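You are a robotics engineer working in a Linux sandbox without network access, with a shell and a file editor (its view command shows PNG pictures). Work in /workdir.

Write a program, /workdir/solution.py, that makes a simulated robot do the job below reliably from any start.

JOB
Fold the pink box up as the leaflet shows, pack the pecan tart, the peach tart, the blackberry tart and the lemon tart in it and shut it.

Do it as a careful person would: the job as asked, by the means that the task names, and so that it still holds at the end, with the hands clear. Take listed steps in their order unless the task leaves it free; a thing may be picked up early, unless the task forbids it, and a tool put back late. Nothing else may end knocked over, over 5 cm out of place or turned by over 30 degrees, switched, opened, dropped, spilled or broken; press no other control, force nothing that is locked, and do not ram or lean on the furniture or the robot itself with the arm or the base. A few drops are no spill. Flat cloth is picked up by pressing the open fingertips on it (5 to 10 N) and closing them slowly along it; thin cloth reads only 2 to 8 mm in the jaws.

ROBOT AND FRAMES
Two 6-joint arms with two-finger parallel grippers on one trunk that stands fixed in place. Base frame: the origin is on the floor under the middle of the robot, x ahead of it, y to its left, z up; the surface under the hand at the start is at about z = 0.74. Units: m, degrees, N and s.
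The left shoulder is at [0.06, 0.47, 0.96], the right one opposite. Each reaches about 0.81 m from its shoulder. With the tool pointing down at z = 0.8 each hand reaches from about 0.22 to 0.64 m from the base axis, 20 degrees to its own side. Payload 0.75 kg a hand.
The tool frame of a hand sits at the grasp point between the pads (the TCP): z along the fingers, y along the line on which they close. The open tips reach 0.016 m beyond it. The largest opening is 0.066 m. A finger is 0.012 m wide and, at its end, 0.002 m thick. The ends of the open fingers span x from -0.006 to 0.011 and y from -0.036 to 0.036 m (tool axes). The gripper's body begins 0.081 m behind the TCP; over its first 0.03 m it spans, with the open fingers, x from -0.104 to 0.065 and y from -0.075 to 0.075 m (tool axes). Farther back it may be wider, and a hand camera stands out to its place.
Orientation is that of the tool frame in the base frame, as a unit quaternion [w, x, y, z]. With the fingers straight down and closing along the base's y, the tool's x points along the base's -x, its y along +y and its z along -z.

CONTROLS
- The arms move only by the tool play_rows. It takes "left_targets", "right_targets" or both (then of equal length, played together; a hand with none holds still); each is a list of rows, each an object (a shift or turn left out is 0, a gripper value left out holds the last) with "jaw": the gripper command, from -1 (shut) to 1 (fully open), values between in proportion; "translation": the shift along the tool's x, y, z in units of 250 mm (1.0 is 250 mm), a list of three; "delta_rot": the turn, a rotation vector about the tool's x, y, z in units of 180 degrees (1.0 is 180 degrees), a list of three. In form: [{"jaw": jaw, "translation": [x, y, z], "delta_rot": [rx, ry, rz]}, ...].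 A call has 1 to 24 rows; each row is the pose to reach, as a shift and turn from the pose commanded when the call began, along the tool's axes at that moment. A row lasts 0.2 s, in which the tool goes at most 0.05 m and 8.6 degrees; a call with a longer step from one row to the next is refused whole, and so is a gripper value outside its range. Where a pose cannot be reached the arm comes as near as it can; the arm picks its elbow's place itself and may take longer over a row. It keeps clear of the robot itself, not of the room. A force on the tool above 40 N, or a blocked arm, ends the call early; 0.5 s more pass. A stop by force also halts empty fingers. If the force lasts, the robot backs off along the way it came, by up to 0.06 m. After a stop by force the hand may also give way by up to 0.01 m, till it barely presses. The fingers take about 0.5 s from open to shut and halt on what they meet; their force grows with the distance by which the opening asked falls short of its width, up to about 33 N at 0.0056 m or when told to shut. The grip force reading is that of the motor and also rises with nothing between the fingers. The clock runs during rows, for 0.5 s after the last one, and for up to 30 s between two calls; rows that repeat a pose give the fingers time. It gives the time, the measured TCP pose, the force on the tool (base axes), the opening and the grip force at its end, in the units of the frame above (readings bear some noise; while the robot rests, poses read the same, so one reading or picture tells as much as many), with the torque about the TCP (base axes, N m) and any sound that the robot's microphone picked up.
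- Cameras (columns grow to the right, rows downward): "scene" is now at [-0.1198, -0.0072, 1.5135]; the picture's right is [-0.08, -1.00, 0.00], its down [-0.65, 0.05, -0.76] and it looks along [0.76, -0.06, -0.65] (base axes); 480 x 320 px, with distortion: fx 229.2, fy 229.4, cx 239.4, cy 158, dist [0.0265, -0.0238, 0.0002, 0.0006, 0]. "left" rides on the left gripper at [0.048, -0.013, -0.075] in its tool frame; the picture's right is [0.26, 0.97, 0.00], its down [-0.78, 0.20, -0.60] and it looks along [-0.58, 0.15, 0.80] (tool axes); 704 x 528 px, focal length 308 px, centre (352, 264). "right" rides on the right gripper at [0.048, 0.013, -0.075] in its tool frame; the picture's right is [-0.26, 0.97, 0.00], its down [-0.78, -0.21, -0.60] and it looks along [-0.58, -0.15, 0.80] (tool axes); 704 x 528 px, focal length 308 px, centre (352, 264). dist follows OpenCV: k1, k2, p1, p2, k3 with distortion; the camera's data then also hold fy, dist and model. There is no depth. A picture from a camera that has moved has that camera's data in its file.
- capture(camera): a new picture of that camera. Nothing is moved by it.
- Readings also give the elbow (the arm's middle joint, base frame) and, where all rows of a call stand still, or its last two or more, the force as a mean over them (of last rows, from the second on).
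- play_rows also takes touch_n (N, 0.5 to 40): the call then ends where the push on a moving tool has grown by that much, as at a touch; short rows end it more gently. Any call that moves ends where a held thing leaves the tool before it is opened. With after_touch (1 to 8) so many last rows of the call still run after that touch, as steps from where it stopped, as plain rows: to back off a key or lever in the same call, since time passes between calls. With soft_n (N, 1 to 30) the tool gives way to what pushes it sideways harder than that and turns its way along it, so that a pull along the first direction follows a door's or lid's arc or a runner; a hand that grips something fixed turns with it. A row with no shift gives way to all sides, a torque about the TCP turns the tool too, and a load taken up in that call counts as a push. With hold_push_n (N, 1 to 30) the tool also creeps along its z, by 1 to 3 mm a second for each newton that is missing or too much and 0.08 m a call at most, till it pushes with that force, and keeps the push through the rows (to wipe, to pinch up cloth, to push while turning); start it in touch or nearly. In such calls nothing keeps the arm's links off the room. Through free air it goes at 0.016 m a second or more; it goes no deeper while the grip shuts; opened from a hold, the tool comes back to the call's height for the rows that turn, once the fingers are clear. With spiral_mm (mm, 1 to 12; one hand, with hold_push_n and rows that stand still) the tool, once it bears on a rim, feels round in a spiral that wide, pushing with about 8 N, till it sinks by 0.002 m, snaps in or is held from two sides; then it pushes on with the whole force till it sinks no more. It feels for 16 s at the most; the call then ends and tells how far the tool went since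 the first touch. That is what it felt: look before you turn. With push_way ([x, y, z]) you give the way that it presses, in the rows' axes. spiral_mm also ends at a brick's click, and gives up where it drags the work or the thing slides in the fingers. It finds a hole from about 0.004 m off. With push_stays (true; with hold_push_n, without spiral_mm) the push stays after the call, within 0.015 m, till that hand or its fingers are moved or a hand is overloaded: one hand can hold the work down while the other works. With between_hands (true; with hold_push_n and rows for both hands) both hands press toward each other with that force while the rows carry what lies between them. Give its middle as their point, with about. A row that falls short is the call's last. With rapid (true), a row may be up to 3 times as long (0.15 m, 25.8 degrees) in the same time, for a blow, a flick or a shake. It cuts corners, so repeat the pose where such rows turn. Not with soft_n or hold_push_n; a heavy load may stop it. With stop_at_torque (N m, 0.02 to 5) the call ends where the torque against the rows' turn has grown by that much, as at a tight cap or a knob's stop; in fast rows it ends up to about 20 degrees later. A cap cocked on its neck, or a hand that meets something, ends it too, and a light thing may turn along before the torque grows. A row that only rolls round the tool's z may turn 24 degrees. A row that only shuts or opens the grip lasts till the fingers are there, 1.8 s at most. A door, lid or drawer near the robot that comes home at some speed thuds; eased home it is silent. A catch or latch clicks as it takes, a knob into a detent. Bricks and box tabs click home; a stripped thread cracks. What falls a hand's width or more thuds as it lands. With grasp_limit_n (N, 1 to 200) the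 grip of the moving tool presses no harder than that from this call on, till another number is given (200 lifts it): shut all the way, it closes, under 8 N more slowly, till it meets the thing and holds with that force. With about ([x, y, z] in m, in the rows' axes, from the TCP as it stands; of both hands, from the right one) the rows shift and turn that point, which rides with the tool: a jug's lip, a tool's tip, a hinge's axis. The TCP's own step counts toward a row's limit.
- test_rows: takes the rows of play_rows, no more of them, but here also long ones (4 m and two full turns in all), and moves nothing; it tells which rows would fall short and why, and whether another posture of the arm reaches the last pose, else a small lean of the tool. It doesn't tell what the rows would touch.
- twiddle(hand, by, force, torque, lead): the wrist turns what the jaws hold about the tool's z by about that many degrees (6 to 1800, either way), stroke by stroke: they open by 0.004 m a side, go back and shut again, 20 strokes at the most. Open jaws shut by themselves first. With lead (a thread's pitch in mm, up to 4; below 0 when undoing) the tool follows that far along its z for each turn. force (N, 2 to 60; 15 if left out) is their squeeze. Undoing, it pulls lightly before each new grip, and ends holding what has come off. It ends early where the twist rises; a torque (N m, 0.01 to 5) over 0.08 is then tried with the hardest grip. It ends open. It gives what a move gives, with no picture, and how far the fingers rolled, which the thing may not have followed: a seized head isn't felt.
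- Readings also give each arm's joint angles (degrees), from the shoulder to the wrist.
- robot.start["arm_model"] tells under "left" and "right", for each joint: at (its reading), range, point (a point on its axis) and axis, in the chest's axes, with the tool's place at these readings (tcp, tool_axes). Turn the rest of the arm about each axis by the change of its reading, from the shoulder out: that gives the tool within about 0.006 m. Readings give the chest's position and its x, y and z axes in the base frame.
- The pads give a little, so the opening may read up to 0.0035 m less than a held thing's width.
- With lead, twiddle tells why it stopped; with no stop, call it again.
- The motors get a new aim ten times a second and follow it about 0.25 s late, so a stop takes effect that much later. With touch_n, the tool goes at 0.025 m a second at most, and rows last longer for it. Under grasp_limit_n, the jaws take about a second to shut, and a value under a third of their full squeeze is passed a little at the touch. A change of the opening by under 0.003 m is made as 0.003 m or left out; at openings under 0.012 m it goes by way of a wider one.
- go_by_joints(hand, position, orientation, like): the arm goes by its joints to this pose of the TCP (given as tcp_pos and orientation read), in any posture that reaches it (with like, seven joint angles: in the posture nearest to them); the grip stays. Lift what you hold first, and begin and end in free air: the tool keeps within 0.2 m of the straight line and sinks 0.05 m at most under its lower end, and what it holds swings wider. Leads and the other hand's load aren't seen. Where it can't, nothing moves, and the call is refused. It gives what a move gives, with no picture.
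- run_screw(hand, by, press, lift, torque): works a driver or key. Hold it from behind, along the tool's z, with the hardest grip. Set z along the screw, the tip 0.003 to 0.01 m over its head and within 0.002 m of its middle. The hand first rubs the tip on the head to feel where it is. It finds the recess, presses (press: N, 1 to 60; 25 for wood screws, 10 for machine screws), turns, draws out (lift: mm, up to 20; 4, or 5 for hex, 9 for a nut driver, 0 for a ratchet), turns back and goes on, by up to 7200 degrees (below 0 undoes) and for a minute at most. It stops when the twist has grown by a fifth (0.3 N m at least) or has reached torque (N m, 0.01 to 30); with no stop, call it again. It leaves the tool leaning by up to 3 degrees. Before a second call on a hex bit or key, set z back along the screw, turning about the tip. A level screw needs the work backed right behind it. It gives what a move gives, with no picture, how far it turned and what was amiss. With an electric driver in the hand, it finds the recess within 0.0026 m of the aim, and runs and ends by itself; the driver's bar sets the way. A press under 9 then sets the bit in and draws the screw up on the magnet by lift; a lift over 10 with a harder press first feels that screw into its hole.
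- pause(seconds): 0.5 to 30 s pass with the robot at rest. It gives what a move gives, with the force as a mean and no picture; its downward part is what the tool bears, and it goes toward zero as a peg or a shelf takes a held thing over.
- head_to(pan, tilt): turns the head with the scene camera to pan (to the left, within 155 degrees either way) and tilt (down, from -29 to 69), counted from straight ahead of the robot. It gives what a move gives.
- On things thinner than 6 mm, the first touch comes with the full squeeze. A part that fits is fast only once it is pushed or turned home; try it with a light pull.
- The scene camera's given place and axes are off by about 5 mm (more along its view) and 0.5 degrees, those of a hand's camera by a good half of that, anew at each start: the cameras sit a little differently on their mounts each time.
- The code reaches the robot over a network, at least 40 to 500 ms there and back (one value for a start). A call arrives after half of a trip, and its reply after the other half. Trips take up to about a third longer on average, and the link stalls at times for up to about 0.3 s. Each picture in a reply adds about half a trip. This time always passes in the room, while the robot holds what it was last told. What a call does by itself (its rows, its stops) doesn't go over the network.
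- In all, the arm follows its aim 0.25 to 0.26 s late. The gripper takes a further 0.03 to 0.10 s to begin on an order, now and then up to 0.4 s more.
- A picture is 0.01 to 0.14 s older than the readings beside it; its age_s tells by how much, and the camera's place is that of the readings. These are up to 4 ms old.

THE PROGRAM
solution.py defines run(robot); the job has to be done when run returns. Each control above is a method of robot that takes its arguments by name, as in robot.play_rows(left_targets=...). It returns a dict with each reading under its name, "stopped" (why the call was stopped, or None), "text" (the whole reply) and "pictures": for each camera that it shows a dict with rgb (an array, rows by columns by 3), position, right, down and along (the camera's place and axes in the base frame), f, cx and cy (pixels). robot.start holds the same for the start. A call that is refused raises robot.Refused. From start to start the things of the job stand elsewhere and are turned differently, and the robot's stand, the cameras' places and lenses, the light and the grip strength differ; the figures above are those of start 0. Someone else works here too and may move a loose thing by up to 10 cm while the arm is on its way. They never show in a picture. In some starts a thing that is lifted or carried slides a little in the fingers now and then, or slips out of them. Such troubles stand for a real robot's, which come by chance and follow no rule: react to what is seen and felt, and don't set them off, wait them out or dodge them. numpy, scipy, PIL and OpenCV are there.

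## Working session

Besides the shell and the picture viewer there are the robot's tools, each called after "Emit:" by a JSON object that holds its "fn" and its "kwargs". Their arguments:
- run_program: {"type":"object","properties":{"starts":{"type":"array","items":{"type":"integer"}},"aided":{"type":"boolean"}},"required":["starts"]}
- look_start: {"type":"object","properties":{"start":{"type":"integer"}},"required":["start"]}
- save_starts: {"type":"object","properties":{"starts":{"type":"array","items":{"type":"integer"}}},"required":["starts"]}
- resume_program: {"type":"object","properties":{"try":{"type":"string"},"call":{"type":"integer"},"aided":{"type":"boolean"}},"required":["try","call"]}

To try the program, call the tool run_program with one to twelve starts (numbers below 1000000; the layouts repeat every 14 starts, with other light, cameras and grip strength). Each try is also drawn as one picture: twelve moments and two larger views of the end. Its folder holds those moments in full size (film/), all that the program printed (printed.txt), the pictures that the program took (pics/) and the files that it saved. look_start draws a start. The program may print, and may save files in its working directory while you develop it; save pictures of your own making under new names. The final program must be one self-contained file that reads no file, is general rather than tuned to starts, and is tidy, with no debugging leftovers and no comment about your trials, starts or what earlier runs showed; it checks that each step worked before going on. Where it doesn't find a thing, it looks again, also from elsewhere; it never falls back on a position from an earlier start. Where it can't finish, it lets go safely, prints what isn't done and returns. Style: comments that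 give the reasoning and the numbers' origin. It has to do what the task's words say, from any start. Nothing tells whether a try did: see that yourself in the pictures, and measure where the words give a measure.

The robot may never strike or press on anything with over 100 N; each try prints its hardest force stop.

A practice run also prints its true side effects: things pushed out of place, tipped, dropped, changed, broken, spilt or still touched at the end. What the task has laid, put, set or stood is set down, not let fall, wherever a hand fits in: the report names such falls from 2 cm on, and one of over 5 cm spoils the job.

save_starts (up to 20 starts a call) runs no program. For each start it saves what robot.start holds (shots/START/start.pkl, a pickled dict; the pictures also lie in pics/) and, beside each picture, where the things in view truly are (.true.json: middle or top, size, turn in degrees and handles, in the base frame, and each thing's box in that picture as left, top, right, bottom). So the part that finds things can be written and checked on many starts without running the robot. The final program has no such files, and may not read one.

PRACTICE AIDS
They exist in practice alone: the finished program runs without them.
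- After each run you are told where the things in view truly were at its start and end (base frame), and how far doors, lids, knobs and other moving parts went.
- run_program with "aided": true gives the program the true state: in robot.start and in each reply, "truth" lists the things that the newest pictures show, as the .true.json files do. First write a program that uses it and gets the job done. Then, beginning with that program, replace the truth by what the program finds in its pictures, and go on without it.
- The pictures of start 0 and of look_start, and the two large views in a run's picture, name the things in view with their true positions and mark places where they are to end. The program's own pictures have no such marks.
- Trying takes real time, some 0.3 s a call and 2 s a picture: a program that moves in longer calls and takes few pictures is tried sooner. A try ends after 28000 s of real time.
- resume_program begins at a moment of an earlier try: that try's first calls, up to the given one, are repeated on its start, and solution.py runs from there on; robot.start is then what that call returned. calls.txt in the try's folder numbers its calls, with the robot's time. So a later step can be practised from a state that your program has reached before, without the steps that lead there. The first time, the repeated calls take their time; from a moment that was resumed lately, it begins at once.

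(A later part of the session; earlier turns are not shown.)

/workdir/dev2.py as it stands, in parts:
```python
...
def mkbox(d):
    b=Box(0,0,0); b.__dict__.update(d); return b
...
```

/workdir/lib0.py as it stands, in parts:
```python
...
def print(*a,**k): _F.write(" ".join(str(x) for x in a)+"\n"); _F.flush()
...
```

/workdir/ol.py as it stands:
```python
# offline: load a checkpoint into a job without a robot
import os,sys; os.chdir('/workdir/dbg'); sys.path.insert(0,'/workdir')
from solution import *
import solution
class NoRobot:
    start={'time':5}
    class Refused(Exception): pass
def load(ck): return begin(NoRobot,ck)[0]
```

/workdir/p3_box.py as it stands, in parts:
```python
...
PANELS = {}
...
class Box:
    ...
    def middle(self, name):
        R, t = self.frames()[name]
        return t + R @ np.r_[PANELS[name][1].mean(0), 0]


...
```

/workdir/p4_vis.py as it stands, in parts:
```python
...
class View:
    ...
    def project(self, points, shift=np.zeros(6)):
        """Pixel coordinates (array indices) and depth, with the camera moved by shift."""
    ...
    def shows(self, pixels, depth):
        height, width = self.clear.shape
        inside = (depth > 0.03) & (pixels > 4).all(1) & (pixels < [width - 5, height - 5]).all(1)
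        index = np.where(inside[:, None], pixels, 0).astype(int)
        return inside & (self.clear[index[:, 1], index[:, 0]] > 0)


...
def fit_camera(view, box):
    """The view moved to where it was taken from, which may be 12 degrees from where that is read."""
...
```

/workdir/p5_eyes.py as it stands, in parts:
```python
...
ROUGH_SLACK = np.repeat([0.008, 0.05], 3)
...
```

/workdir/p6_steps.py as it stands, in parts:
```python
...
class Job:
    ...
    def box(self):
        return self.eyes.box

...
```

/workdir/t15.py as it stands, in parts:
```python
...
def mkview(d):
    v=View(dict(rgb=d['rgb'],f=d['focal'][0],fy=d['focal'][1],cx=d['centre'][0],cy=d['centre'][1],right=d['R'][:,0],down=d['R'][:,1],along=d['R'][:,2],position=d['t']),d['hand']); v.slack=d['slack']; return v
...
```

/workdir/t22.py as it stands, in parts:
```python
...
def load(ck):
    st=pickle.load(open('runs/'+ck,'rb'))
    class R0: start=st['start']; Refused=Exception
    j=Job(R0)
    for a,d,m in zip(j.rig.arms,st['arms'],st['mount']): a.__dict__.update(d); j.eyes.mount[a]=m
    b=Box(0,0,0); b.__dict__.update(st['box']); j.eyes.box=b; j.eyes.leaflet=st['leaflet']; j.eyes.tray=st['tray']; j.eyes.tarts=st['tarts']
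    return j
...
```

```bash
cd /workdir; cat p5_eyes.py p3_box.py; cat t27.py t15.py
```

```text
# How far a hand's camera may be from where it is reckoned (m, rad), before and after calibration.
ROUGH_SLACK = np.repeat([0.008, 0.05], 3)
FINE_SLACK = np.repeat([0.001, 0.004], 3)


class Eyes:
    """Takes pictures, calibrates the arms by them and keeps track of the box."""

    def __init__(self, rig):
        self.rig = rig
        self.box = None
        self.tarts = []                        # (kind, middle of its crust)
        self.leaflet = self.tray = None        # each a point on the table and axes
        self.locked = []                       # creases that can't move any more
        self.lid_loose = False                 # the lid was swung, and may stand at any height
        rig.things = lambda: np.vstack([self.things(box) for box in self.cases()])
        rig.room = self.leaflet_room
        self.blank, self.nominal, self.slack = {}, {}, {}
        for arm in rig.arms:
            view = View(rig.reply["pictures"][arm.name], arm.name)
            p, R = rig.read_tcp(arm)
            self.blank[arm] = view
            self.nominal[arm] = R.T @ (view.t - p) - TIP, R.T @ view.R
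            self.slack[arm] = ROUGH_SLACK
        self.mount = dict(self.nominal)

    def cases(self):
        """The ways in which the box may be folded."""
        if not self.lid_loose:
            return [self.box]
        return [self.box.folded({"back wall": wall, "lid": lid, "flap": flap})
                for wall, lid, flap in ((89, 92, 88), (85, 55, 60), (55, 50, 60), (35, 15, 60))]

    def things(self, box):
        """Points on the tarts, and on those parts of a box that stand up."""
        points = [centre + TART_RADIUS * CIRCLE[::2] for _, centre in self.tarts] + [np.zeros((0, 3))]
        if box:
            Rs, ts = panel_frames(box)
            edges = (np.einsum("nij,nj->ni", Rs[EDGE_PANEL], EDGE_PLACE) + ts[EDGE_PANEL])[::2]
            R, t = box.frames()["lid"]
            points += [edges, t + np.array(list(product((-0.036, 0, 0.036), (0.17, 0.21, 0.25), [0]))) @ R.T]
        points = np.vstack(points)
        return points[points[:, 2] > TABLE + 0.012]

    def leaflet_room(self, points):
        """How far the points are from the leaflet: an A3 sheet that leans back by 25 degrees."""
        foot, axes = self.leaflet
        x, y, z = ((points - foot) @ axes).T
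        return np.max([z * sin(25) - x * cos(25), abs(y) - LEAFLET_HALF - 0.02, z - 0.28], axis=0).min()

    def tray_room(self, points):
        """How far the points are, seen from above, from the baking sheet and from the tarts."""
        middle, axes = self.tray
        return min([(abs((points - middle) @ axes)[:, :2].max(1) - 0.095).min()]
                   + [np.linalg.norm((points - centre)[:, :2], axis=1).min() - 0.03 for _, centre in self.tarts
                      if np.linalg.norm(centre - self.box.point(0, 0, 0)) > 0.075])

    def camera(self, arm, p, R):
        """The place and axes of a hand's camera when the fingertips have this pose."""
        place, axes = self.mount[arm]
        return p + R @ place, R @ axes

    def snap(self, arm):
        picture = self.rig.robot.capture(camera=arm.name)["pictures"][arm.name]
        view = View(picture, arm.name).placed(*self.camera(arm, *self.rig.where(arm)))
        view.arm, view.slack, view.joints = arm, self.slack[arm], self.rig.read_joints(arm)
        return self.masked(view, self.rig.other(arm))

    @staticmethod
    def masked(view, arm):
        """The view without the part that this arm's hand covers."""
        p, R = arm.pose()
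        view.clear = view.clear.copy()
        for points in (finger_points(arm.width + 0.006), HAND_BODY):
            pixels, depth = view.project(p + points @ R.T)
            if (depth > 0.03).sum() > 2:
                cv2.fillConvexPoly(view.clear, cv2.convexHull(pixels[depth > 0.03].astype("i4")), 0)
        return view

    def viewpoints(self, arm, target, distance, height):
        """Reachable hand poses that put the target in the part of the picture clear of the fingers."""
        place, axes = self.mount[arm]
        ray = unit(axes @ vec(0, -0.33, 1))
        other = self.rig.other(arm)
        busy, things = other.outline(other.q), self.rig.things()
        poses = []
        for lean, headings in ((0, [0]), (20, range(0, 360, 45)), (38, range(0, 360, 45))):
            for heading in headings:
                sight = turn(Z, heading) @ vec(sin(lean), 0, -cos(lean))
                for roll in range(0, 360, 45):
                    R = turn(sight, roll) @ hand_axes(sight, Y) @ hand_axes(ray, Y).T
                    p = target - distance * sight - R @ place
                    low = (p + np.vstack([HAND_BODY, 0.035 * Y, -0.035 * Y]) @ R.T)[:, 2].min()
                    if (low > TABLE + height and hand_room(things, p, R, OPENING) > 0.02
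                            and self.rig.margin(arm, [(p, R)], busy, things) > 8):
                        poses.append((p, R))
        return poses

    def aim(self, arm, target, creases=(), distance=0.2, avoid=(), boxes=()):
        """Goes to the viewpoint that tells the most, at little travel and unlike those to avoid.

        boxes are other ways in which the box may be folded.
        """
        doubt, height = {**POSE_DOUBT, **dict.fromkeys(creases, 10.0)}, 0.08

        def worth(pose):
            q = arm.ik(*pose)
            view = self.masked(self.blank[arm].placed(*self.camera(arm, *pose)), self.rig.other(arm))
            view.slack = FINE_SLACK
            novelty = min([np.linalg.norm(q - old) for old in avoid] + [1.5])
            gain = min(promise(view, box, doubt) for box in (*self.cases(), *boxes))
            return gain - 0.5 * np.linalg.norm(q - arm.q) + 3 * novelty

        poses = self.viewpoints(arm, target, distance, height) or self.viewpoints(arm, target, 0.3, height)
        if not poses:
            raise Trouble("no place to look from")
        self.rig.travel(arm, *max(poses, key=worth), OPENING, height)

    def survey(self, arm):
        """Pictures of the flat blank from four unlike postures, each with its camera fitted to it."""
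        self.rig.park(self.rig.other(arm))
        spots = sorted((self.box.point(0, y, 0) for y in (-0.08, 0, 0.1, 0.2)),
                       key=lambda spot: np.linalg.norm(spot - arm.shoulder))
        views = []
        for rank in (1, 0, 2 if arm is self.rig.left else 1, 0):
            self.aim(arm, spots[rank], avoid=[view.joints + arm.zero for view in views])
            view = self.snap(arm)
            view.slack = ROUGH_SLACK
            view = fit_camera(view, self.box)
            if borne_out([view], self.box, None, 60):
                views.append(view)
        if len(views) < 3:
            raise Trouble("the box is not where it was seen")
        return views

    def calibrate(self):
        """Solves for the joints' zero errors, the cameras' mounts and the blank's place."""
        arms, box = self.rig.arms, self.box
        views = {arm: self.survey(arm) for arm in arms}
        self.locate()
        if box.distance(self.box) > 0.012:
            raise Moved("the blank was moved between two pictures")
        outlines = [Outline(view, box).search(2) for arm in arms for view in views[arm]]
        corners = {arm: np.median([tip_corners(view, arm.name) for view in views[arm]], axis=0) for arm in arms}
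        # Zero errors are under a degree at the arm and some degrees at the wrist; then the mount.
        per_arm = np.r_[np.radians([0.7, 0.7, 0.7, 3, 3, 3]), [0.003] * 3, [0.005] * 3]
        spread = np.r_[per_arm, per_arm, 0.03, 0.03, 8]
        zeros = {}

        def misfits(x):
            errors, v = [x], x * spread
            for arm, part in zip(arms, v[:24].reshape(2, 12)):
                place, axes = self.nominal[arm]
                zeros[arm], self.mount[arm] = part[:6], (place + part[6:9], rot(part[9:]) @ axes)
                tips = views[arm][0].placed(*self.mount[arm]).project(TIP_CORNERS - TIP)[0]
                errors.append(((tips - corners[arm]) / 0.4).ravel())
            self.box = changed(box, dict(zip(POSE_DOUBT, v[24:])))
            frames = panel_frames(self.box)
            for o in outlines:
                t, R = self.camera(o.view.arm, *o.view.arm.fk(o.view.joints + zeros[o.view.arm]))
                errors.append(o.misfit(frames, np.r_[t - o.view.t, rotvec(R @ o.view.R.T)]) * o.clarity / 4)
            return errors

        errors = misfits(least_squares(lambda x: np.concatenate(misfits(x)), np.zeros(len(spread)), loss="soft_l1").x)
        self.note("calibration", [round(float(4 * e.std()), 1) for e in errors[3:]], "prior", abs(errors[0]).max().round(1))
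        # Edges that were rightly found fit to about a pixel.
        if max(4 * e.std() for e in errors[3:]) > 3:
            raise Trouble("the pictures of the box don't agree")
        for arm in arms:
            arm.q, arm.zero = arm.q + zeros[arm] - arm.zero, zeros[arm]
            self.slack[arm] = FINE_SLACK

    def note(self, *words):
        pass

    def overview(self):
        """The scene camera's picture, with both arms out of its way."""
        for arm in self.rig.arms:
            self.rig.park(arm)
        return View(self.rig.robot.capture(camera="scene")["pictures"]["scene"])

    def find_things(self):
        view = self.overview()
        box, box_score = find_box(view, Box(0.425, 0.15, 0), np.arange(-180, 180, 5), vec(0.225, 0.45))
        *self.leaflet, leaflet_score = find_leaflet(view, box)
        *self.tray, tray_score = find_tray(view)
        self.note("scores", box_score, leaflet_score, tray_score, self.leaflet[0], self.tray[0])
        # What is really there stands out from its surroundings by more than their scatter.
        if min(box_score, leaflet_score, tray_score) < 0.8:
            raise Trouble("the box, the leaflet or the baking sheet is not to be seen")
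        self.box = box
        spots = rectangle(-0.043, 0.043, -0.043, 0.043, 0) + (CRUST - TABLE) * Z
        self.tarts = [(None, self.tray[0] + self.tray[1] @ spot) for spot in spots]

    def locate(self):
        """Finds the box again, to about a centimetre, when the hands' cameras have lost it."""
        view, yaws = self.overview(), self.box.yaw + np.arange(-40, 41, 5)
        self.box = max((find_box(view, box, yaws, 0.13) for box in self.cases()), key=lambda found: found[1])[0]

    def glance(self, arm, creases=()):
        """Measures the box's place and the named creases from where the hand is; tells whether it could."""
        view = self.snap(arm)
        creases = [name for name in dict.fromkeys([*creases, *["back wall", "lid"] * self.lid_loose])
                   if name not in self.locked]
        for _ in range(2):
            box, self.views, self.doubt = best_fit([measure([view], case, creases) for case in self.cases()])
            if not borne_out(self.views, box, None, 25):
                return False
            unsure = [name for name in creases if not borne_out(self.views, box, carried_by(name), 8)]
            self.box = box.folded({name: self.box.angle[name] for name in unsure + self.locked})
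            if not unsure:
                self.lid_loose = False
                return True
        return False

    def look(self, arm, creases=(), distances=(0.2, 0.2, 0.28, 0.28)):
        """The same from a viewpoint chosen for it, and from others if that one won't do."""
        target = np.mean([self.box.middle(name) for name in ("floor", *creases, *creases)], axis=0)
        tried, boxes = [], []
        for distance in distances:
            self.aim(arm, target, creases, distance, tried, boxes)
            if self.glance(arm, creases):
                return
            # A flap that doesn't show is most likely edge-on to the camera.
            tried, boxes = tried + [arm.q], [self.box.edge_on(creases, self.views[0].t)]
        raise Trouble("the box is not as it should be")

    def follow(self, arm, creases=()):
        """Measures the box after a move that may have left it far from where it was expected."""
        if not self.glance(arm, creases):
            try:
                self.look(arm, creases, distances=(0.22,))
            except Trouble:
                self.locate()
                self.look(arm, creases)

    def review(self, arm):
        """Measures the box's place, and all flaps that have been bent as far as two more pictures show them."""
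        self.follow(arm)
        creases, tried = [name for name in CREASES if self.box.angle[name] and name not in self.locked], []
        for _ in range(2 * bool(creases)):
            self.aim(arm, self.box.point(0, 0.05, 0.02), creases, 0.25, tried)
            self.glance(arm, creases)
            tried.append(arm.q)

    def spot_tarts(self, arm, middle, reach):
        """Notes the tarts that the hand's camera shows round middle, and forgets those that are gone."""
        view = self.snap(arm)
        middle = vec(*middle[:2], CRUST)
        found = find_tarts(view, self.box, middle, reach)

        def replaced(centre):
            in_sight = view.shows(*view.project(centre + 0.03 * CIRCLE)).mean() > 0.8
            return (in_sight and abs(centre - middle).max() < reach
                    or any(np.linalg.norm(centre - new) < 0.045 for _, new in found))

        self.tarts = [tart for tart in self.tarts if not replaced(tart[1])] + found
        return found

    def search_tarts(self, arm, middle, distance=0.26):
        """The same from the nearest viewpoint over middle."""
        poses = self.viewpoints(arm, vec(*middle[:2], CRUST), distance, 0.06)
        if poses:
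            pose = min(poses, key=lambda pose: np.linalg.norm(arm.ik(*pose) - arm.q) + 4 * pose[1][2, 2])
            self.rig.travel(arm, *pose, OPENING)
            self.spot_tarts(arm, middle, 0.14)


# ---------------------------------------------------------------- the box

CARD = 0.003
# The blank, in mm, as measured from above. The origin is the middle of the floor and y runs
# toward the lid. Each panel: parent, and its outline, which starts with the crease and runs
# counterclockwise. A name that ends in "+" has a mirror image at negative x.
_BLANK = {
    "floor": (None, [(-76.7, -81.5), (76.7, -81.5), (76.7, 81.5), (-76.7, 81.5)]),
    "side+": ("floor", [(76.5, 78.5), (76.5, -78.5), (127.7, -78.5), (127.7, 78.5)]),
    "front ear+": ("side+", [(125.8, -78.5), (79.7, -78.5), (79.7, -138), (115.5, -138), (125.8, -118)]),
    "back ear+": ("side+", [(79.5, 78.5), (125.8, 78.5), (125.8, 116.5), (115.5, 136.8), (79.5, 136.8)]),
    "front wall": ("floor", [(78, -81.5), (-78, -81.5), (-78, -132.7), (78, -132.7)]),
    "wall top": ("front wall", [(74, -132.7), (-74, -132.7), (-74, -139.3), (74, -139.3)]),
    "inner wall": ("wall top", [(72.7, -139.3), (-72.7, -139.3), (-72.7, -188.2), (-59.5, -188.2),
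                                (-59, -191.2), (-26.5, -191.2), (-26, -188.2), (26, -188.2),
                                (26.5, -191.2), (59, -191.2), (59.5, -188.2), (72.7, -188.2)]),
    "back wall": ("floor", [(-76.6, 81.5), (76.6, 81.5), (76.6, 133), (-76.6, 133)]),
    "lid": ("back wall", [(-72.3, 133), (72.3, 133), (72.3, 285.5), (-72.3, 285.5)]),
    "wing+": ("lid", [(71.5, 278.8), (71.5, 138), (80, 140.5), (88, 145), (97.2, 155), (107.3, 170),
                      (115, 185.5), (115, 263)]),
    "flap": ("lid", [(-68, 285.5), (68, 285.5), (55.3, 328.3), (-55.3, 328.3)]),
}
PANELS = {}
for _name, (_parent, _outline) in _BLANK.items():
    _outline = np.array(_outline) * MM
    PANELS[_name] = _parent, _outline
    if _name.endswith("+"):
        PANELS[_name.replace("+", "-")] = (_parent.replace("+", "-"),
                                           np.roll(_outline[::-1], 2, axis=0) * [-1, 1])
CREASES = [name for name in PANELS if name != "floor"]


class Box:
    """Where the box stands and how far each crease is folded, in degrees."""

    def __init__(self, x, y, yaw):
        self.x, self.y, self.yaw = x, y, yaw
        self.angle = dict.fromkeys(CREASES, 0.0)

    def copy(self, **changes):
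        twin = Box(self.x, self.y, self.yaw)
        twin.angle = dict(self.angle)
        twin.__dict__.update(changes)
        return twin

    def folded(self, angles):
        return self.copy(angle={**self.angle, **angles})

    @property
    def axes(self):
        return turn(Z, self.yaw)

    def point(self, x, y, z):
        """A point given from the middle of the floor, with z from the table."""
        return vec(self.x, self.y, TABLE) + self.axes @ vec(x, y, z)

    def frames(self):
        """For each panel (R, t), which take the flat blank's mid-plane to the base frame."""
        frames = {"floor": (self.axes, self.point(0, 0, CARD / 2))}
        for name in CREASES:
            parent, outline = PANELS[name]
            R, t = frames[parent]
            a, b = np.c_[outline[:2], [0, 0]]
            fold = turn(unit(b - a), self.angle[name])
            frames[name] = R @ fold, t + R @ (a - fold @ a)
        return frames

    def crease(self, name):
        """The crease's middle, and the ways outward, along it and inward-up, with the flap unfolded."""
        parent, outline = PANELS[name]
        R, t = self.frames()[parent]
        a, b = np.c_[outline[:2], [0, 0]]
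        along = unit(b - a)
        return t + R @ (a + b) / 2, R @ np.cross(Z, along), R @ along, R[:, 2]

    def edge(self, name):
        """How far out from its crease, and how high over it, a flap ends."""
        return reach_of(name) * vec(cos(self.angle[name]), sin(self.angle[name]))

    def edge_on(self, names, eye):
        """The box with these flaps pointing at the eye."""
        angles = {}
        for name in names:
            middle, out, _, up = self.crease(name)
            angles[name] = np.degrees(np.arctan2((eye - middle) @ up, (eye - middle) @ out))
        return self.folded({name: angle for name, angle in angles.items() if 0 < angle < 115})

    def corners(self):
        return np.vstack([t + PANELS[name][1] @ R[:, :2].T for name, (R, t) in self.frames().items()])

    def distance(self, other):
        """How far the floor's corners lie from those of the box in another place."""
        return max(np.linalg.norm(self.point(x, y, 0) - other.point(x, y, 0)) for x, y in PANELS["floor"][1])

    def middle(self, name):
        R, t = self.frames()[name]
        return t + R @ np.r_[PANELS[name][1].mean(0), 0]


def reach_of(name):
    """How far a flap stands out from its crease."""
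    outline = PANELS[name][1]
    along = unit(outline[1] - outline[0])
    return ((outline - outline[0]) @ [-along[1], along[0]]).max()
from t15 import *
import sys
for k,f in enumerate(sorted(glob.glob('/workdir/runs/097_start63/v00[1-4].pkl'))):
    d=pickle.load(open(f,'rb')); v=mkview(d); v.slack=ROUGH_SLACK; box=mkbox(d['exp'])
    w=fit_camera(v,box)
    print(f[-8:],show(box),'%d/%d'%support([w],box),np.degrees(rotvec(w.R@v.R.T)).round(1),((w.t-v.t)*1000).round()); draw(w,box,'/workdir/dbg/s%d.png'%k)
from ol import *
import glob,sys
def mkview(d):
    v=View(dict(rgb=d['rgb'],f=d['focal'][0],fy=d['focal'][1],cx=d['centre'][0],cy=d['centre'][1],right=d['R'][:,0],down=d['R'][:,1],along=d['R'][:,2],position=d['t']),d['hand']); v.slack=d['slack']; return v
if __name__=='__main__':
  for k,f in enumerate(sorted(glob.glob('/workdir/runs/086_start25/v00[1-4].pkl'))):
    d=pickle.load(open(f,'rb')); v=mkview(d); v.slack=ROUGH_SLACK; box=mkbox(d['exp'])
    _,(v,),_=refine([v],box,{},(30,30,20,12,8,5,3,2))
    print(f[-8:],'%d/%d'%support([v],box)); draw(v,box,'/workdir/dbg/s%d.png'%k)
```

```bash
cd /workdir; sed -n 262,520p p6_steps.py
```

```text
            except Stopped:
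                self.let_go(arm)
                press, telling = max(press - 4, 9), False
            self.eyes.look(arm, [name])
            if self.box.angle[name] > enough:
                return
            if telling:
                extra += (goal - self.box.angle[name]) / 0.6
        raise Trouble("the %s doesn't stay up" % name)

    # -- moving the box

    def approach(self, arm, pose, width, within=0.005):
        """Travels to a pose over the box, and makes sure that the box is still where it was."""
        before = self.box
        self.rig.travel(arm, *pose, width)
        if not self.eyes.glance(arm):
            self.eyes.look(arm)
            self.rig.travel(arm, *pose, width)
        if before.distance(self.box) > within:
            raise Moved("the box keeps moving away")

    def route(self, x, y, yaw):
        """Places on the way to a goal, each shifted as far as needed to keep the box off other things."""
        box, stages = self.box, []
        for f in np.linspace(0, 1, 5 + int(abs(yaw - box.yaw) / 10))[1:]:
            stage = box.copy(x=box.x + f * (x - box.x), y=box.y + f * (y - box.y), yaw=box.yaw + f * (yaw - box.yaw))
            # A lid that swings toward the robot must stay short of its trunk.
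            stage.x += max(0.13 - stage.corners()[:, 0].min(), 0)
            while self.eyes.tray_room(stage.corners()) < 0.025 * f:
                stage.y += 0.003
            while self.eyes.leaflet_room(stage.corners()) < 0.015:
                stage.x -= 0.003
            stages.append(stage)
        return stages

    def drag(self, arm, x, y):
        """Slides the flat blank under two fingertips, which grip it better than the table does."""
        rig = self.rig
        rig.park(rig.other(arm))
        for _ in range(6):
            stages = self.route(x, y, self.box.yaw)
            if self.box.distance(stages[-1]) < 0.025:
                return
            # The fingers stand on the blank's middle of mass, so that it doesn't turn.
            spots = [stage.point(0, 0.06, CARD) for stage in (self.box, *stages)]
            across = np.cross(Z, unit(spots[0] - arm.shoulder))

            def path(twist):
                R = hand_axes(-Z, across) @ twist
                return [(against(spot, Z, R), R) for spot in (spots[0] + 0.07 * Z, *spots, spots[-1] + 0.07 * Z)]

            above, first, *slide, clear = path(self.plan([arm], path)[1])
            self.approach(arm, above, OPENING)
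            rig.move(arm, Way(first[0] + 0.005 * Z), Way(*first), Way(push=-14 * Z), Way(), step=0.012)
            rig.move(arm, *[Way(*pose) for pose in slide], Way(), Way(push=0 * Z), Way(*clear), step=0.012)
            self.eyes.box = stages[-1]
            self.eyes.follow(arm)
        raise Trouble("the blank doesn't slide")

    def grip_poses(self, box, name, offset, twist, angle=UPRIGHT):
        """The hand on a side wall that stands upright, 20 mm below its top edge."""
        R, t = box.folded({name: angle}).frames()[name]
        side = X if name == "side+" else -X
        return t + R @ (0.108 * side + offset * Y), R @ hand_axes(-side, Z) @ twist

    def grip(self, arm, pose, held=False):
        """Takes hold of a side wall; held says that the other hand has the box already."""
        rig = self.rig
        if held:
            rig.travel(arm, *backed(pose, 0.06), 0.05)
        else:
            self.approach(arm, backed(pose, 0.06), 0.05)
        rig.move(arm, Way(*pose), Way())
        rig.settle(arm)
        rig.move(arm, Way(width=0.012), Way(), Way(width=0), *[Way()] * 3, grasp_limit_n=200)
        self.note("grip", arm)
        if not 0.0005 < rig.gap(arm) < 0.006:
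            raise Trouble("the side wall was not between the fingers")

    @staticmethod
    def at_work(arm):
        """Whether the fingers are low enough to be at the box."""
        return arm.pose()[0][2] < TABLE + 0.12

    def let_go(self, arm):
        """Takes the push off a hand, opens it a little and draws it back."""
        width = min(self.rig.gap(arm) + 0.026, OPENING)
        self.rig.move(arm, Way(push=0 * Z), Way(), Way(width=width), Way(), Way(), Way(*backed(arm.pose(), 0.07)))

    def plan_carry(self, stages):
        """The arm and its poses for as many of the stages as one grip on a side wall allows."""
        things, others = self.rig.things(), self.eyes.things(None)
        for count in sorted({len(stages), min(len(stages), 10), min(len(stages), 5)}, reverse=True):
            options = []
            for name, arm, flip, lean, offset in product(SIDES, self.rig.arms, (0, 180), range(-30, 31, 10),
                                                         (-0.04, 0, 0.04)):
                twist = turn(Z, flip) @ turn(Y, lean)
                poses = [self.grip_poses(stage, name, offset, twist) for stage in (self.box, *stages[:count])]
                if hand_room(things, *poses[0]) > 0.015:
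                    options.append((0.2 * abs(lean) + 50 * abs(offset), arm,
                                    [backed(poses[0], 0.06), *poses, backed(poses[-1], 0.07)], (arm, poses)))
            with suppress(Trouble):
                return self.rig.choose(options, things=others)
        raise Trouble("no way to take hold of the box")

    def carry(self, x, y, within=0.012):
        """Slides the box by a side wall to a new place, with its lid toward the left."""
        rig = self.rig
        for _ in range(6):
            # The lid swings round on the robot's side: the leaflet stands on the other.
            self.eyes.box = self.box.copy(yaw=(self.box.yaw + 90) % 360 - 90)
            stages = self.route(x, y, 0)
            if self.box.distance(stages[-1]) < within:
                return
            arm, poses = self.plan_carry(stages)
            rig.park(rig.other(arm))
            self.grip(arm, poses[0])
            rig.move(arm, *[Way(*pose) for pose in poses[1:]], Way(), step=0.012, turn_step=4)
            self.note("carried", arm)
            self.let_go(arm)
            self.eyes.box = stages[len(poses) - 2]
            self.eyes.follow(arm, SIDES)
        raise Trouble("the box doesn't get to its place")

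    def hold_side(self, arm, name, angle=UPRIGHT, offset=0.04, held=False):
        """Holds a side wall upright and presses the box down by it; the hand leans toward the end it is at."""
        options, end, other = [], np.sign(offset) * self.box.axes @ Y, self.rig.other(arm)
        for flip, lean in product((0, 180), range(-40, 41, 5)):
            pose = self.grip_poses(self.box, name, offset, turn(Z, flip) @ turn(Y, lean), angle)
            cost = 0.2 * abs(np.degrees(np.arcsin(-pose[1][:, 2] @ end)) - 30) + 3 * pose[1][:, 0] @ end
            options.append((cost, arm, [backed(pose, 0.06), pose], pose))
        self.grip(arm, self.rig.choose(options, other.outline(other.q)), held)
        self.rig.move(arm, Way(push=-10 * Z))

    # -- folding with one hand while the other holds the box

    def sweep(self, arm, name, most):
        """Pushes an ear or a side round to most degrees with shut fingers, and lets it come back."""
        rig, other = self.rig, self.rig.other(arm)
        start = self.box.angle[name]
        frames = [self.box.folded({name: angle}).frames()[name]
                  for angle in np.r_[np.arange(start - 22, most, 9.0), most]]
        # On the outer face, 16 mm under the top edge; on an ear, 36 mm from its crease.
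        spot = vec(0.110 if "+" in name else -0.110,
                   0.1145 if "back" in name else -0.1145 if "front" in name else -0.05, -CARD / 2)
        inward = unit((arm.shoulder - self.box.middle(name)) * vec(1, 1, 0))
        options = []
        for lean, heading, roll in product(range(0, 36, 5), (0, -30, 30), range(0, 360, 45)):
            R = leaning(turn(Z, heading) @ inward, lean, roll)
            arc = [(against(t + F @ spot, -F[:, 2], R, 0.016), R) for F, t in frames]
            poses = [(arc[0][0] + 0.05 * Z, R), *arc]
            options.append((0.3 * lean + 0.02 * abs(heading), arm, poses[::3] + poses[-1:], poses))
        poses = rig.choose(options, other.outline(other.q))
        rig.travel(arm, *poses[0], 0)
        rig.move(arm, *[Way(*pose) for pose in poses[1:]], *[Way()] * 10)
        self.note("sweep %s %d" % (name, most), arm)
        back = poses[:0:-1][:9]
        rig.move(arm, *[Way(*pose) for pose in back], Way(back[-1][0] + 0.05 * Z))
        self.expect({name: max(start, set_angle(most))})

    def turn_in_ear(self, arm, name, goal, good):
        """Sweeps an ear, aiming at goal degrees, until it stays at good; from the third stroke on 78 will do."""
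        extra = 0
        for enough in (good, good, 78, 78):
            self.sweep(arm, name, min(bend_for(goal) + extra, 165))
            self.eyes.look(arm, [name, PANELS[name][0]])
            if self.box.angle[name] > enough:
                return
            extra += min((goal - self.box.angle[name]) / 0.6, 15)
        raise Trouble("the %s doesn't stay in" % name)

    def roll_front(self, worker, holder):
        """Raises the front wall, rolls the inner wall over the ears and clicks its tabs in.

        The ears fit under the wall top only with the sides upright, and the sides spring back
        to about 85 degrees. So the holder keeps the slacker side up until the wall top has caught
        its ear, and then goes over to the other side.
        """
        rig = self.rig
        rig.park(worker)
        with suppress(Trouble):
            self.eyes.look(holder, SIDES)
        first, second = sorted(SIDES, key=self.box.angle.get)
        self.note("first " + first)
        self.hold_side(holder, first, 91)
        box, front = self.box, self.box.axes @ -Y

        def way(twist, y, z, lean, span, push=None):
            R = leaning(front, lean, 0)
            tip = box.point(0, y * MM, z * MM) + span * MM / 2 * R[:, 1]
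            return Way(tip + TIP_HALF * abs((R @ twist)[2, 0]) * Z, R @ twist, span * MM, push)

        def poses(twist):
            return [(w.p, w.R) for w in (way(twist, *row) for row in FRONT_UP + FRONT_DOWN)]

        twist = self.plan([worker], poses)[1]
        rig.travel(worker, *poses(twist)[0], 0)
        # Tipped back by 5 degrees, the box holds the inner wall's edge 23 mm up, against the
        # worker's finger, and the edge stays there by friction when the box is set down.
        (p, R), pivot, T = holder.pose(), box.point(0, 0.0815, 0), turn(box.axes @ X, -5)
        rig.move(holder, Way(push=-3 * Z), Way(pivot + T @ (p - pivot), T @ R), Way(), turn_step=2)
        self.note("tipped", holder)
        stroke = [way(twist, *row, -3 * front * (-190 < row[0] < -60)) for row in FRONT_UP[1:]]
        rig.move(worker, *stroke[:2], Way(), step=0.006)
        self.note("under", worker)
        rig.move(holder, Way(p, R), Way(push=-10 * Z), turn_step=2)
        self.note("set down", worker)
        rig.move(worker, *stroke[2:], step=0.006)
        self.note("level", worker)
        self.let_go(holder)
        self.hold_side(holder, second, 91, 0.055, held=True)        # far back, clear of the worker's rail
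        self.note("level", worker)
        for row in FRONT_DOWN:
            # Jaws that close during a move make the robot think that it lost a load.
            rig.move(worker, Way(width=row[3] * MM))
            rig.move(worker, way(twist, *row, -4 * Z), step=0.004)
            self.note("down %s" % (row,), worker)
        # The tabs now stand on the floor. Rocking the shut hand forward lifts them by 3 mm, so
        # that they slide to their slots, and rocking it back presses them in.
        rig.move(worker, Way(width=0), *[Way()] * 4, grasp_limit_n=200)
        self.note("squeezed", worker)
        for swing in (5, 8, 11):
            for lean, push in ((swing, 0), (-swing, 8)):
                rocked = way(twist, -71, 15 + 0.2 * lean, lean, 12, -push * Z)
                rig.move(worker, Way(rocked.p, rocked.R, 0, rocked.push), Way(), Way(), turn_step=3)
                self.note("rock %d" % lean, worker)
            if rig.clicks:
                self.expect(LOCKED)
                self.eyes.locked = list(LOCKED)
                break
        upright = way(twist, -72, 15, 0, 12, -8 * Z)
        rig.move(worker, Way(upright.p, upright.R, 0, upright.push), turn_step=3)
        self.note("upright", worker)
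        if not rig.clicks:
            raise Trouble("the inner wall's tabs did not click")
        self.let_go(holder)

    def tip_back(self, arm, most):
        """Creases the back wall by rocking the whole box over it, while the lid stays on the table."""
        rig, box = self.rig, self.box
        pivot, back = box.point(0, 0.0815, CARD / 2), box.axes @ Y
        turns = [turn(box.axes @ X, -angle) for angle in np.linspace(0, most, 9)]
        options = []
        for name, flip, lean, offset in product(SIDES, (0, 180), range(-40, 41, 5), (-0.02, 0, 0.02)):
            p, R = self.grip_poses(box, name, offset, turn(Z, flip) @ turn(Y, lean), 90)
            poses = [(pivot + T @ (p - pivot), T @ R) for T in turns]
            # The hand starts out leaning to the front, with its smaller camera toward the lid.
            if R[:, 0] @ back > 0:
                cost = 0.3 * abs(np.degrees(np.arcsin(R[:, 2] @ back)) - 35) + 100 * abs(offset)
                options.append((cost, arm, [backed(poses[0], 0.06), *poses], poses))
        poses = rig.choose(options)
        rig.park(rig.other(arm))
        self.grip(arm, poses[0])
        rig.move(arm, *[Way(*pose, push=-4 * Z) for pose in poses[1:]], *[Way()] * 10, turn_step=3)
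        self.note("tipped", arm)
        rig.move(arm, *[Way(*pose) for pose in poses[::-1]], turn_step=3)
        self.let_go(arm)
        # The lid's weight takes the back wall some 8 degrees below its set.
```

```bash
cd /workdir; cat > t28.py <<'E'
from t15 import *
import sys
fs=sorted(glob.glob('/workdir/runs/097_start63/v00[1-4].pkl'))
for k,f in enumerate(fs):
    d=pickle.load(open(f,'rb')); v=mkview(d); v.slack=ROUGH_SLACK; box=mkbox(d['exp'])
    w=fit_camera(v,box)
    cv2.imwrite('/workdir/dbg/r%d.png'%k, d['rgb'][...,::-1])
    pk=np.clip(v.pink/0.2*255,0,255).astype('u1'); cv2.imwrite('/workdir/dbg/k%d.png'%k,pk)
    for name in PANELS:
        px,dep=w.project(box.middle(name)[None])
        if w.shows(px,dep)[0]:
            x,y=px[0].astype(int); print(k,name,v.smooth[y,x].round(),v.pink[y,x].round(3))
E
python3 t28.py; cd dbg; python3 ../mont.py 2 700 r0.png k0.png r2.png k2.png 2>&1 | tail -1; ls -la a.png; cat ../mont.py
```

```text
0 floor [223. 172. 172.] 0.125
0 front ear+ [229. 206. 202.] 0.041
0 front ear- [224. 198. 198.] 0.058
0 back ear+ [235. 184. 182.] 0.109
0 back ear- [224. 191. 190.] 0.069
0 front wall [225. 201. 199.] 0.052
0 wall top [225. 188. 186.] 0.079
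0 inner wall [226. 202. 202.] 0.053
0 back wall [211. 153. 156.] 0.156
0 wing+ [243. 198. 191.] 0.081
1 side+ [237. 223. 221.] 0.027
1 back ear+ [239. 226. 224.] 0.023
1 back ear- [230. 177. 177.] 0.123
1 back wall [237. 192. 191.] 0.096
1 lid [242. 193. 189.] 0.098
1 wing+ [242. 221. 217.] 0.035
1 flap [251. 206. 199.] 0.1
2 floor [237. 219. 219.] 0.036
2 side- [226. 172. 173.] 0.134
2 front ear+ [234. 211. 208.] 0.043
2 front ear- [230. 204. 203.] 0.053
2 back ear+ [247. 234. 233.] 0.076
2 front wall [232. 206. 203.] 0.053
2 wall top [230. 194. 190.] 0.072
2 back wall [248. 213. 208.] 0.081
3 side+ [233. 219. 217.] 0.026
3 back ear+ [237. 226. 223.] 0.02
3 back ear- [227. 177. 177.] 0.115
3 back wall [233. 188. 186.] 0.094
3 lid [238. 191. 187.] 0.094
3 wing+ [237. 215. 211.] 0.035
3 wing- [170. 124. 131.] 0.167
3 flap [249. 204. 198.] 0.092
FileNotFoundError: [Errno 2] No such file or directory: 'dbg/a.png'
-rw-r--r-- 1 agent agent 1352126 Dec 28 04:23 a.png
import sys,glob
from PIL import Image, ImageDraw
def mont(files,cols,w,out='dbg/a.png',rot=True):
    ims=[]
    for f in files:
        im=Image.open(f).convert('RGB')
        if rot and ('left' in f.split('/')[-1] or 'right' in f.split('/')[-1]): im=im.rotate(180)
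        im=im.resize((w,int(w*im.height/im.width)),Image.LANCZOS); ImageDraw.Draw(im).text((4,4),f.split('/')[-1],fill=(255,255,0)); ims.append(im)
    h=max(i.height for i in ims); rows=(len(ims)+cols-1)//cols
    W=Image.new('RGB',(w*cols,h*rows))
    for i,im in enumerate(ims): W.paste(im,((i%cols)*w,(i//cols)*h))
    W.save(out)
if __name__=='__main__':
    cols,w=int(sys.argv[1]),int(sys.argv[2]); mont(sys.argv[3:],cols,w)
```

```bash
cd /workdir; python3 mont.py 2 700 dbg/r0.png dbg/k0.png dbg/r1.png dbg/k1.png
```

```text
(no output)
```

View /workdir/dbg/a.png

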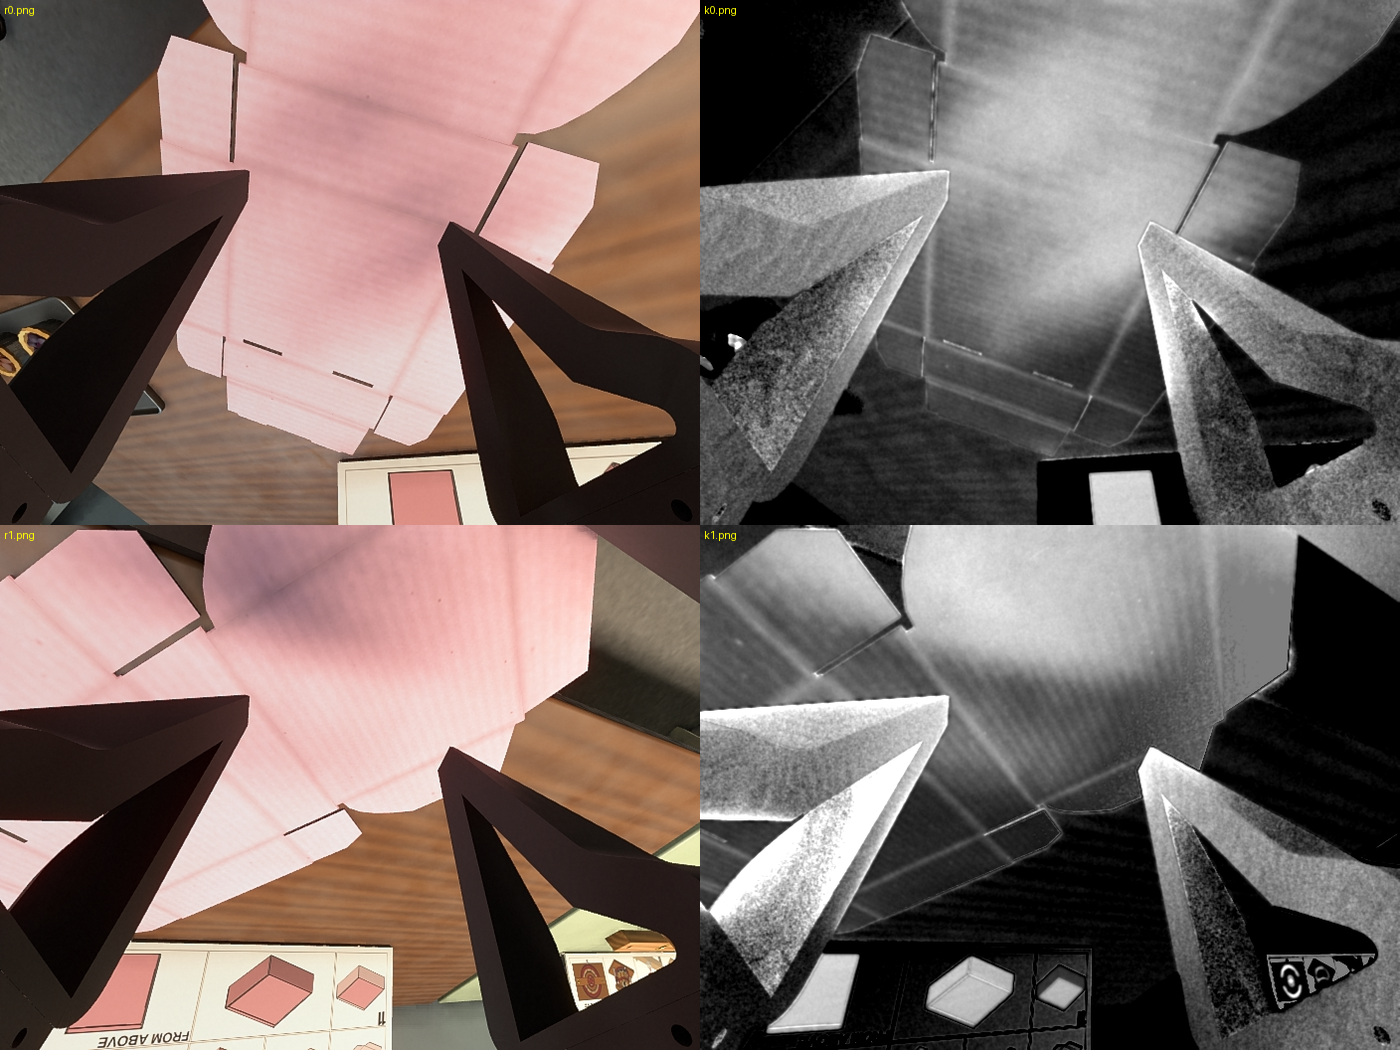

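```bash
cd /workdir; cat t25.py; cat ol.py | head -40; cat p4b_scene.py | head -70; cat dbgv.py; grep -l find_box t*.py; ls shots | wc -l; ls shots
```

```text
import pickle,numpy as np
R=pickle.load(open('dbg/fits.pkl','rb'))
def ok(f): return f['sup'][0]>max(25,0.6*f['sup'][1])
def okc(f,i): return f['own'][i][0]>max(8,0.6*f['own'][i][1])
def ev(lam,mu,show=False):
    good=bad=fail=0
    for d,n,cre,ex,tr,F in R:
        f=max(F,key=lambda f:f['merit']-lam*sum(abs(x) for x in f['dexp'])-mu*1000*f['shift'])
        if not ok(f): fail+=1; continue
        wrong=[c for i,c in enumerate(cre) if okc(f,i) and abs(f['err'][i])>7]
        if wrong or f['perr']>0.014:
            bad+=1
            if show: print('  ',d,n,cre,np.round(ex),np.round(tr),np.round(f['err']),'%.0f'%(f['perr']*1000),np.round(f['sup']),np.round(f['own']).tolist(),'merit %.0f'%f['merit'],'right:',[(round(g['merit']),np.round(g['sup']).tolist()) for g in F if max(map(abs,g['err']))<4][:1])
        elif all(okc(f,i) for i in range(len(cre))): good+=1
        else: fail+=1
    print(lam,mu,good,bad,fail)
ev(0,0,True)
for lam in(0.1,0.2,0.3,0.4,0.6): 
    for mu in(0,0.5): ev(lam,mu)
ev(0.3,0,True)
# offline: load a checkpoint into a job without a robot
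import os,sys; os.chdir('/workdir/dbg'); sys.path.insert(0,'/workdir')
from solution import *
import solution
class NoRobot:
    start={'time':5}
    class Refused(Exception): pass
def load(ck): return begin(NoRobot,ck)[0]


# ---------------------------------------------------------------- the table from above

CELL = 0.004
GRID_CORNER, GRID_SHAPE = vec(-0.1, -0.8), (300, 400)
STENCIL = 100                                  # cells from a stencil's middle to its border
LEAFLET_HALF = 0.21                            # half the leaflet's width, as seen from above


def grid_cells():
    return np.indices(GRID_SHAPE).reshape(2, -1).T * CELL + GRID_CORNER


def from_above(view, layer, height):
    """A picture's layer laid out on a level plane over the table: rows along x, columns along y."""
    cells = grid_cells()
    pixels, _ = view.project(np.c_[cells, np.full(len(cells), TABLE + height)])
    return view.sample(layer, pixels).reshape(GRID_SHAPE)


def stencil(shapes):
    """Paints (outline, value) pairs in their order; outlines are in m from the stencil's middle."""
    image = np.zeros((2 * STENCIL + 1,) * 2, "u1")
    for outline, value in shapes:
        cv2.fillPoly(image, [((outline[:, 1::-1] / CELL + STENCIL) * 16).astype("i4")], value, shift=4)
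    return image


def rim(image, cells):
    """A band round all that is painted."""
    return (cv2.dilate(image, cv2.getStructuringElement(cv2.MORPH_ELLIPSE, (2 * cells + 1,) * 2)) > 0) & (image == 0)


def rectangle(x0, x1, y0, y1, yaw):
    return np.array([(x0, y0, 0), (x1, y0, 0), (x1, y1, 0), (x0, y1, 0)]) @ turn(Z, yaw).T


def best_match(image, pattern, yaws, low, high):
    """Where between low and high the image is highest in pattern(yaw)[0] against pattern(yaw)[1].

    Returns the contrast, in units of the scatter within both regions, and x, y and yaw.
    """
    cells = grid_cells()
    allowed = ((cells > low) & (cells < high)).all(1)
    best = (-np.inf,)
    for yaw in yaws:
        means, scatter = [], 0.05 ** 2
        for region in pattern(yaw):
            kernel = region.astype("f4") / max(region.sum(), 1)
            means.append(cv2.filter2D(image, -1, kernel))
            scatter = scatter + cv2.filter2D(image ** 2, -1, kernel) - means[-1] ** 2
        score = np.where(allowed, ((means[0] - means[1]) / np.sqrt(scatter)).ravel(), -np.inf)
        best = max(best, (score.max(), *cells[score.argmax()], yaw))
    return best


def card_level(view, shaded=False):
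    """How unlike the table each place is: lit card and paper outshine wood, and card in shade is pinker."""
    layers = [from_above(view, layer, CARD) for layer in (view.light, view.pink)]
    light, pink = (layer - np.percentile(layer[110:170, 120:320], 35) for layer in layers)
    return np.maximum(light, np.clip(7 * (pink - 0.04), 0, 0.7) * shaded)


def find_box(view, box, yaws, reach):
    """The box's place in the scene picture, within reach of the given one and with its creases as given."""
    def pattern(yaw):
        shapes = []
        for name, (R, t) in box.copy(yaw=yaw).frames().items():
            corners = t + PANELS[name][1] @ R[:, :2].T
import pickle, json
from PIL import Image
np.set_printoptions(suppress=True,precision=4,linewidth=160)
TN={'side-':'left side','side+':'right side','front ear-':'left front ear','front ear+':'right front ear','back ear-':'left back ear','back ear+':'right back ear','front wall':'front wall','wall top':'wall top','inner wall':'inner wall','back wall':'back wall','lid':'lid','wing-':'left lid wing','wing+':'right lid wing','flap':'lid flap'}
SHORT={'side-':'S-','side+':'S+','front ear-':'FE-','front ear+':'FE+','back ear-':'BE-','back ear+':'BE+','front wall':'FW','wall top':'WT','inner wall':'IW','back wall':'BW','lid':'LID','wing-':'W-','wing+':'W+','flap':'FL'}
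def truth_box(T,old=None):
    T={t['name']:t for t in T or []}; b=old.copy() if old else None
    if 'pink box' in T:
        t=T['pink box']; n=Box(t['centre'][0],t['centre'][1],t['yaw']); b=n if b is None else n.folded(b.angle)
    if b is None: return None
    for k,v in TN.items():
        if 'pink box '+v in T: b.angle[k]=T['pink box '+v]['now']
    return b
def show(b): return '(%.1f %.1f %.1f) '%(b.x*1000,b.y*1000,b.yaw)+' '.join('%s=%.0f'%(SHORT[k],v) for k,v in b.angle.items() if abs(v)>0.9)
def draw(view,box,path=None,scale=1):
    o=Outline(view,box).search(2); im=cv2.resize(np.ascontiguousarray(view.rgb),None,fx=scale,fy=scale)
    for p,c,w in zip(o.pixels,o.clarity,o.weight): cv2.circle(im,(int((p[0]+.5)*scale),int((p[1]+.5)*scale)),1 if scale==1 else 2,((0,255,0) if w==1 else (0,255,255)) if c>0.5 else (0,0,255),-1)
    if path: Image.fromarray(im).save(path)
    return im
def mkbox(d):
    b=Box(0,0,0); b.__dict__.update(d); return b
t11.py
t13.py
t7.py
14
0
1
10
11
12
13
2
3
4
5
6
7
8
9
```

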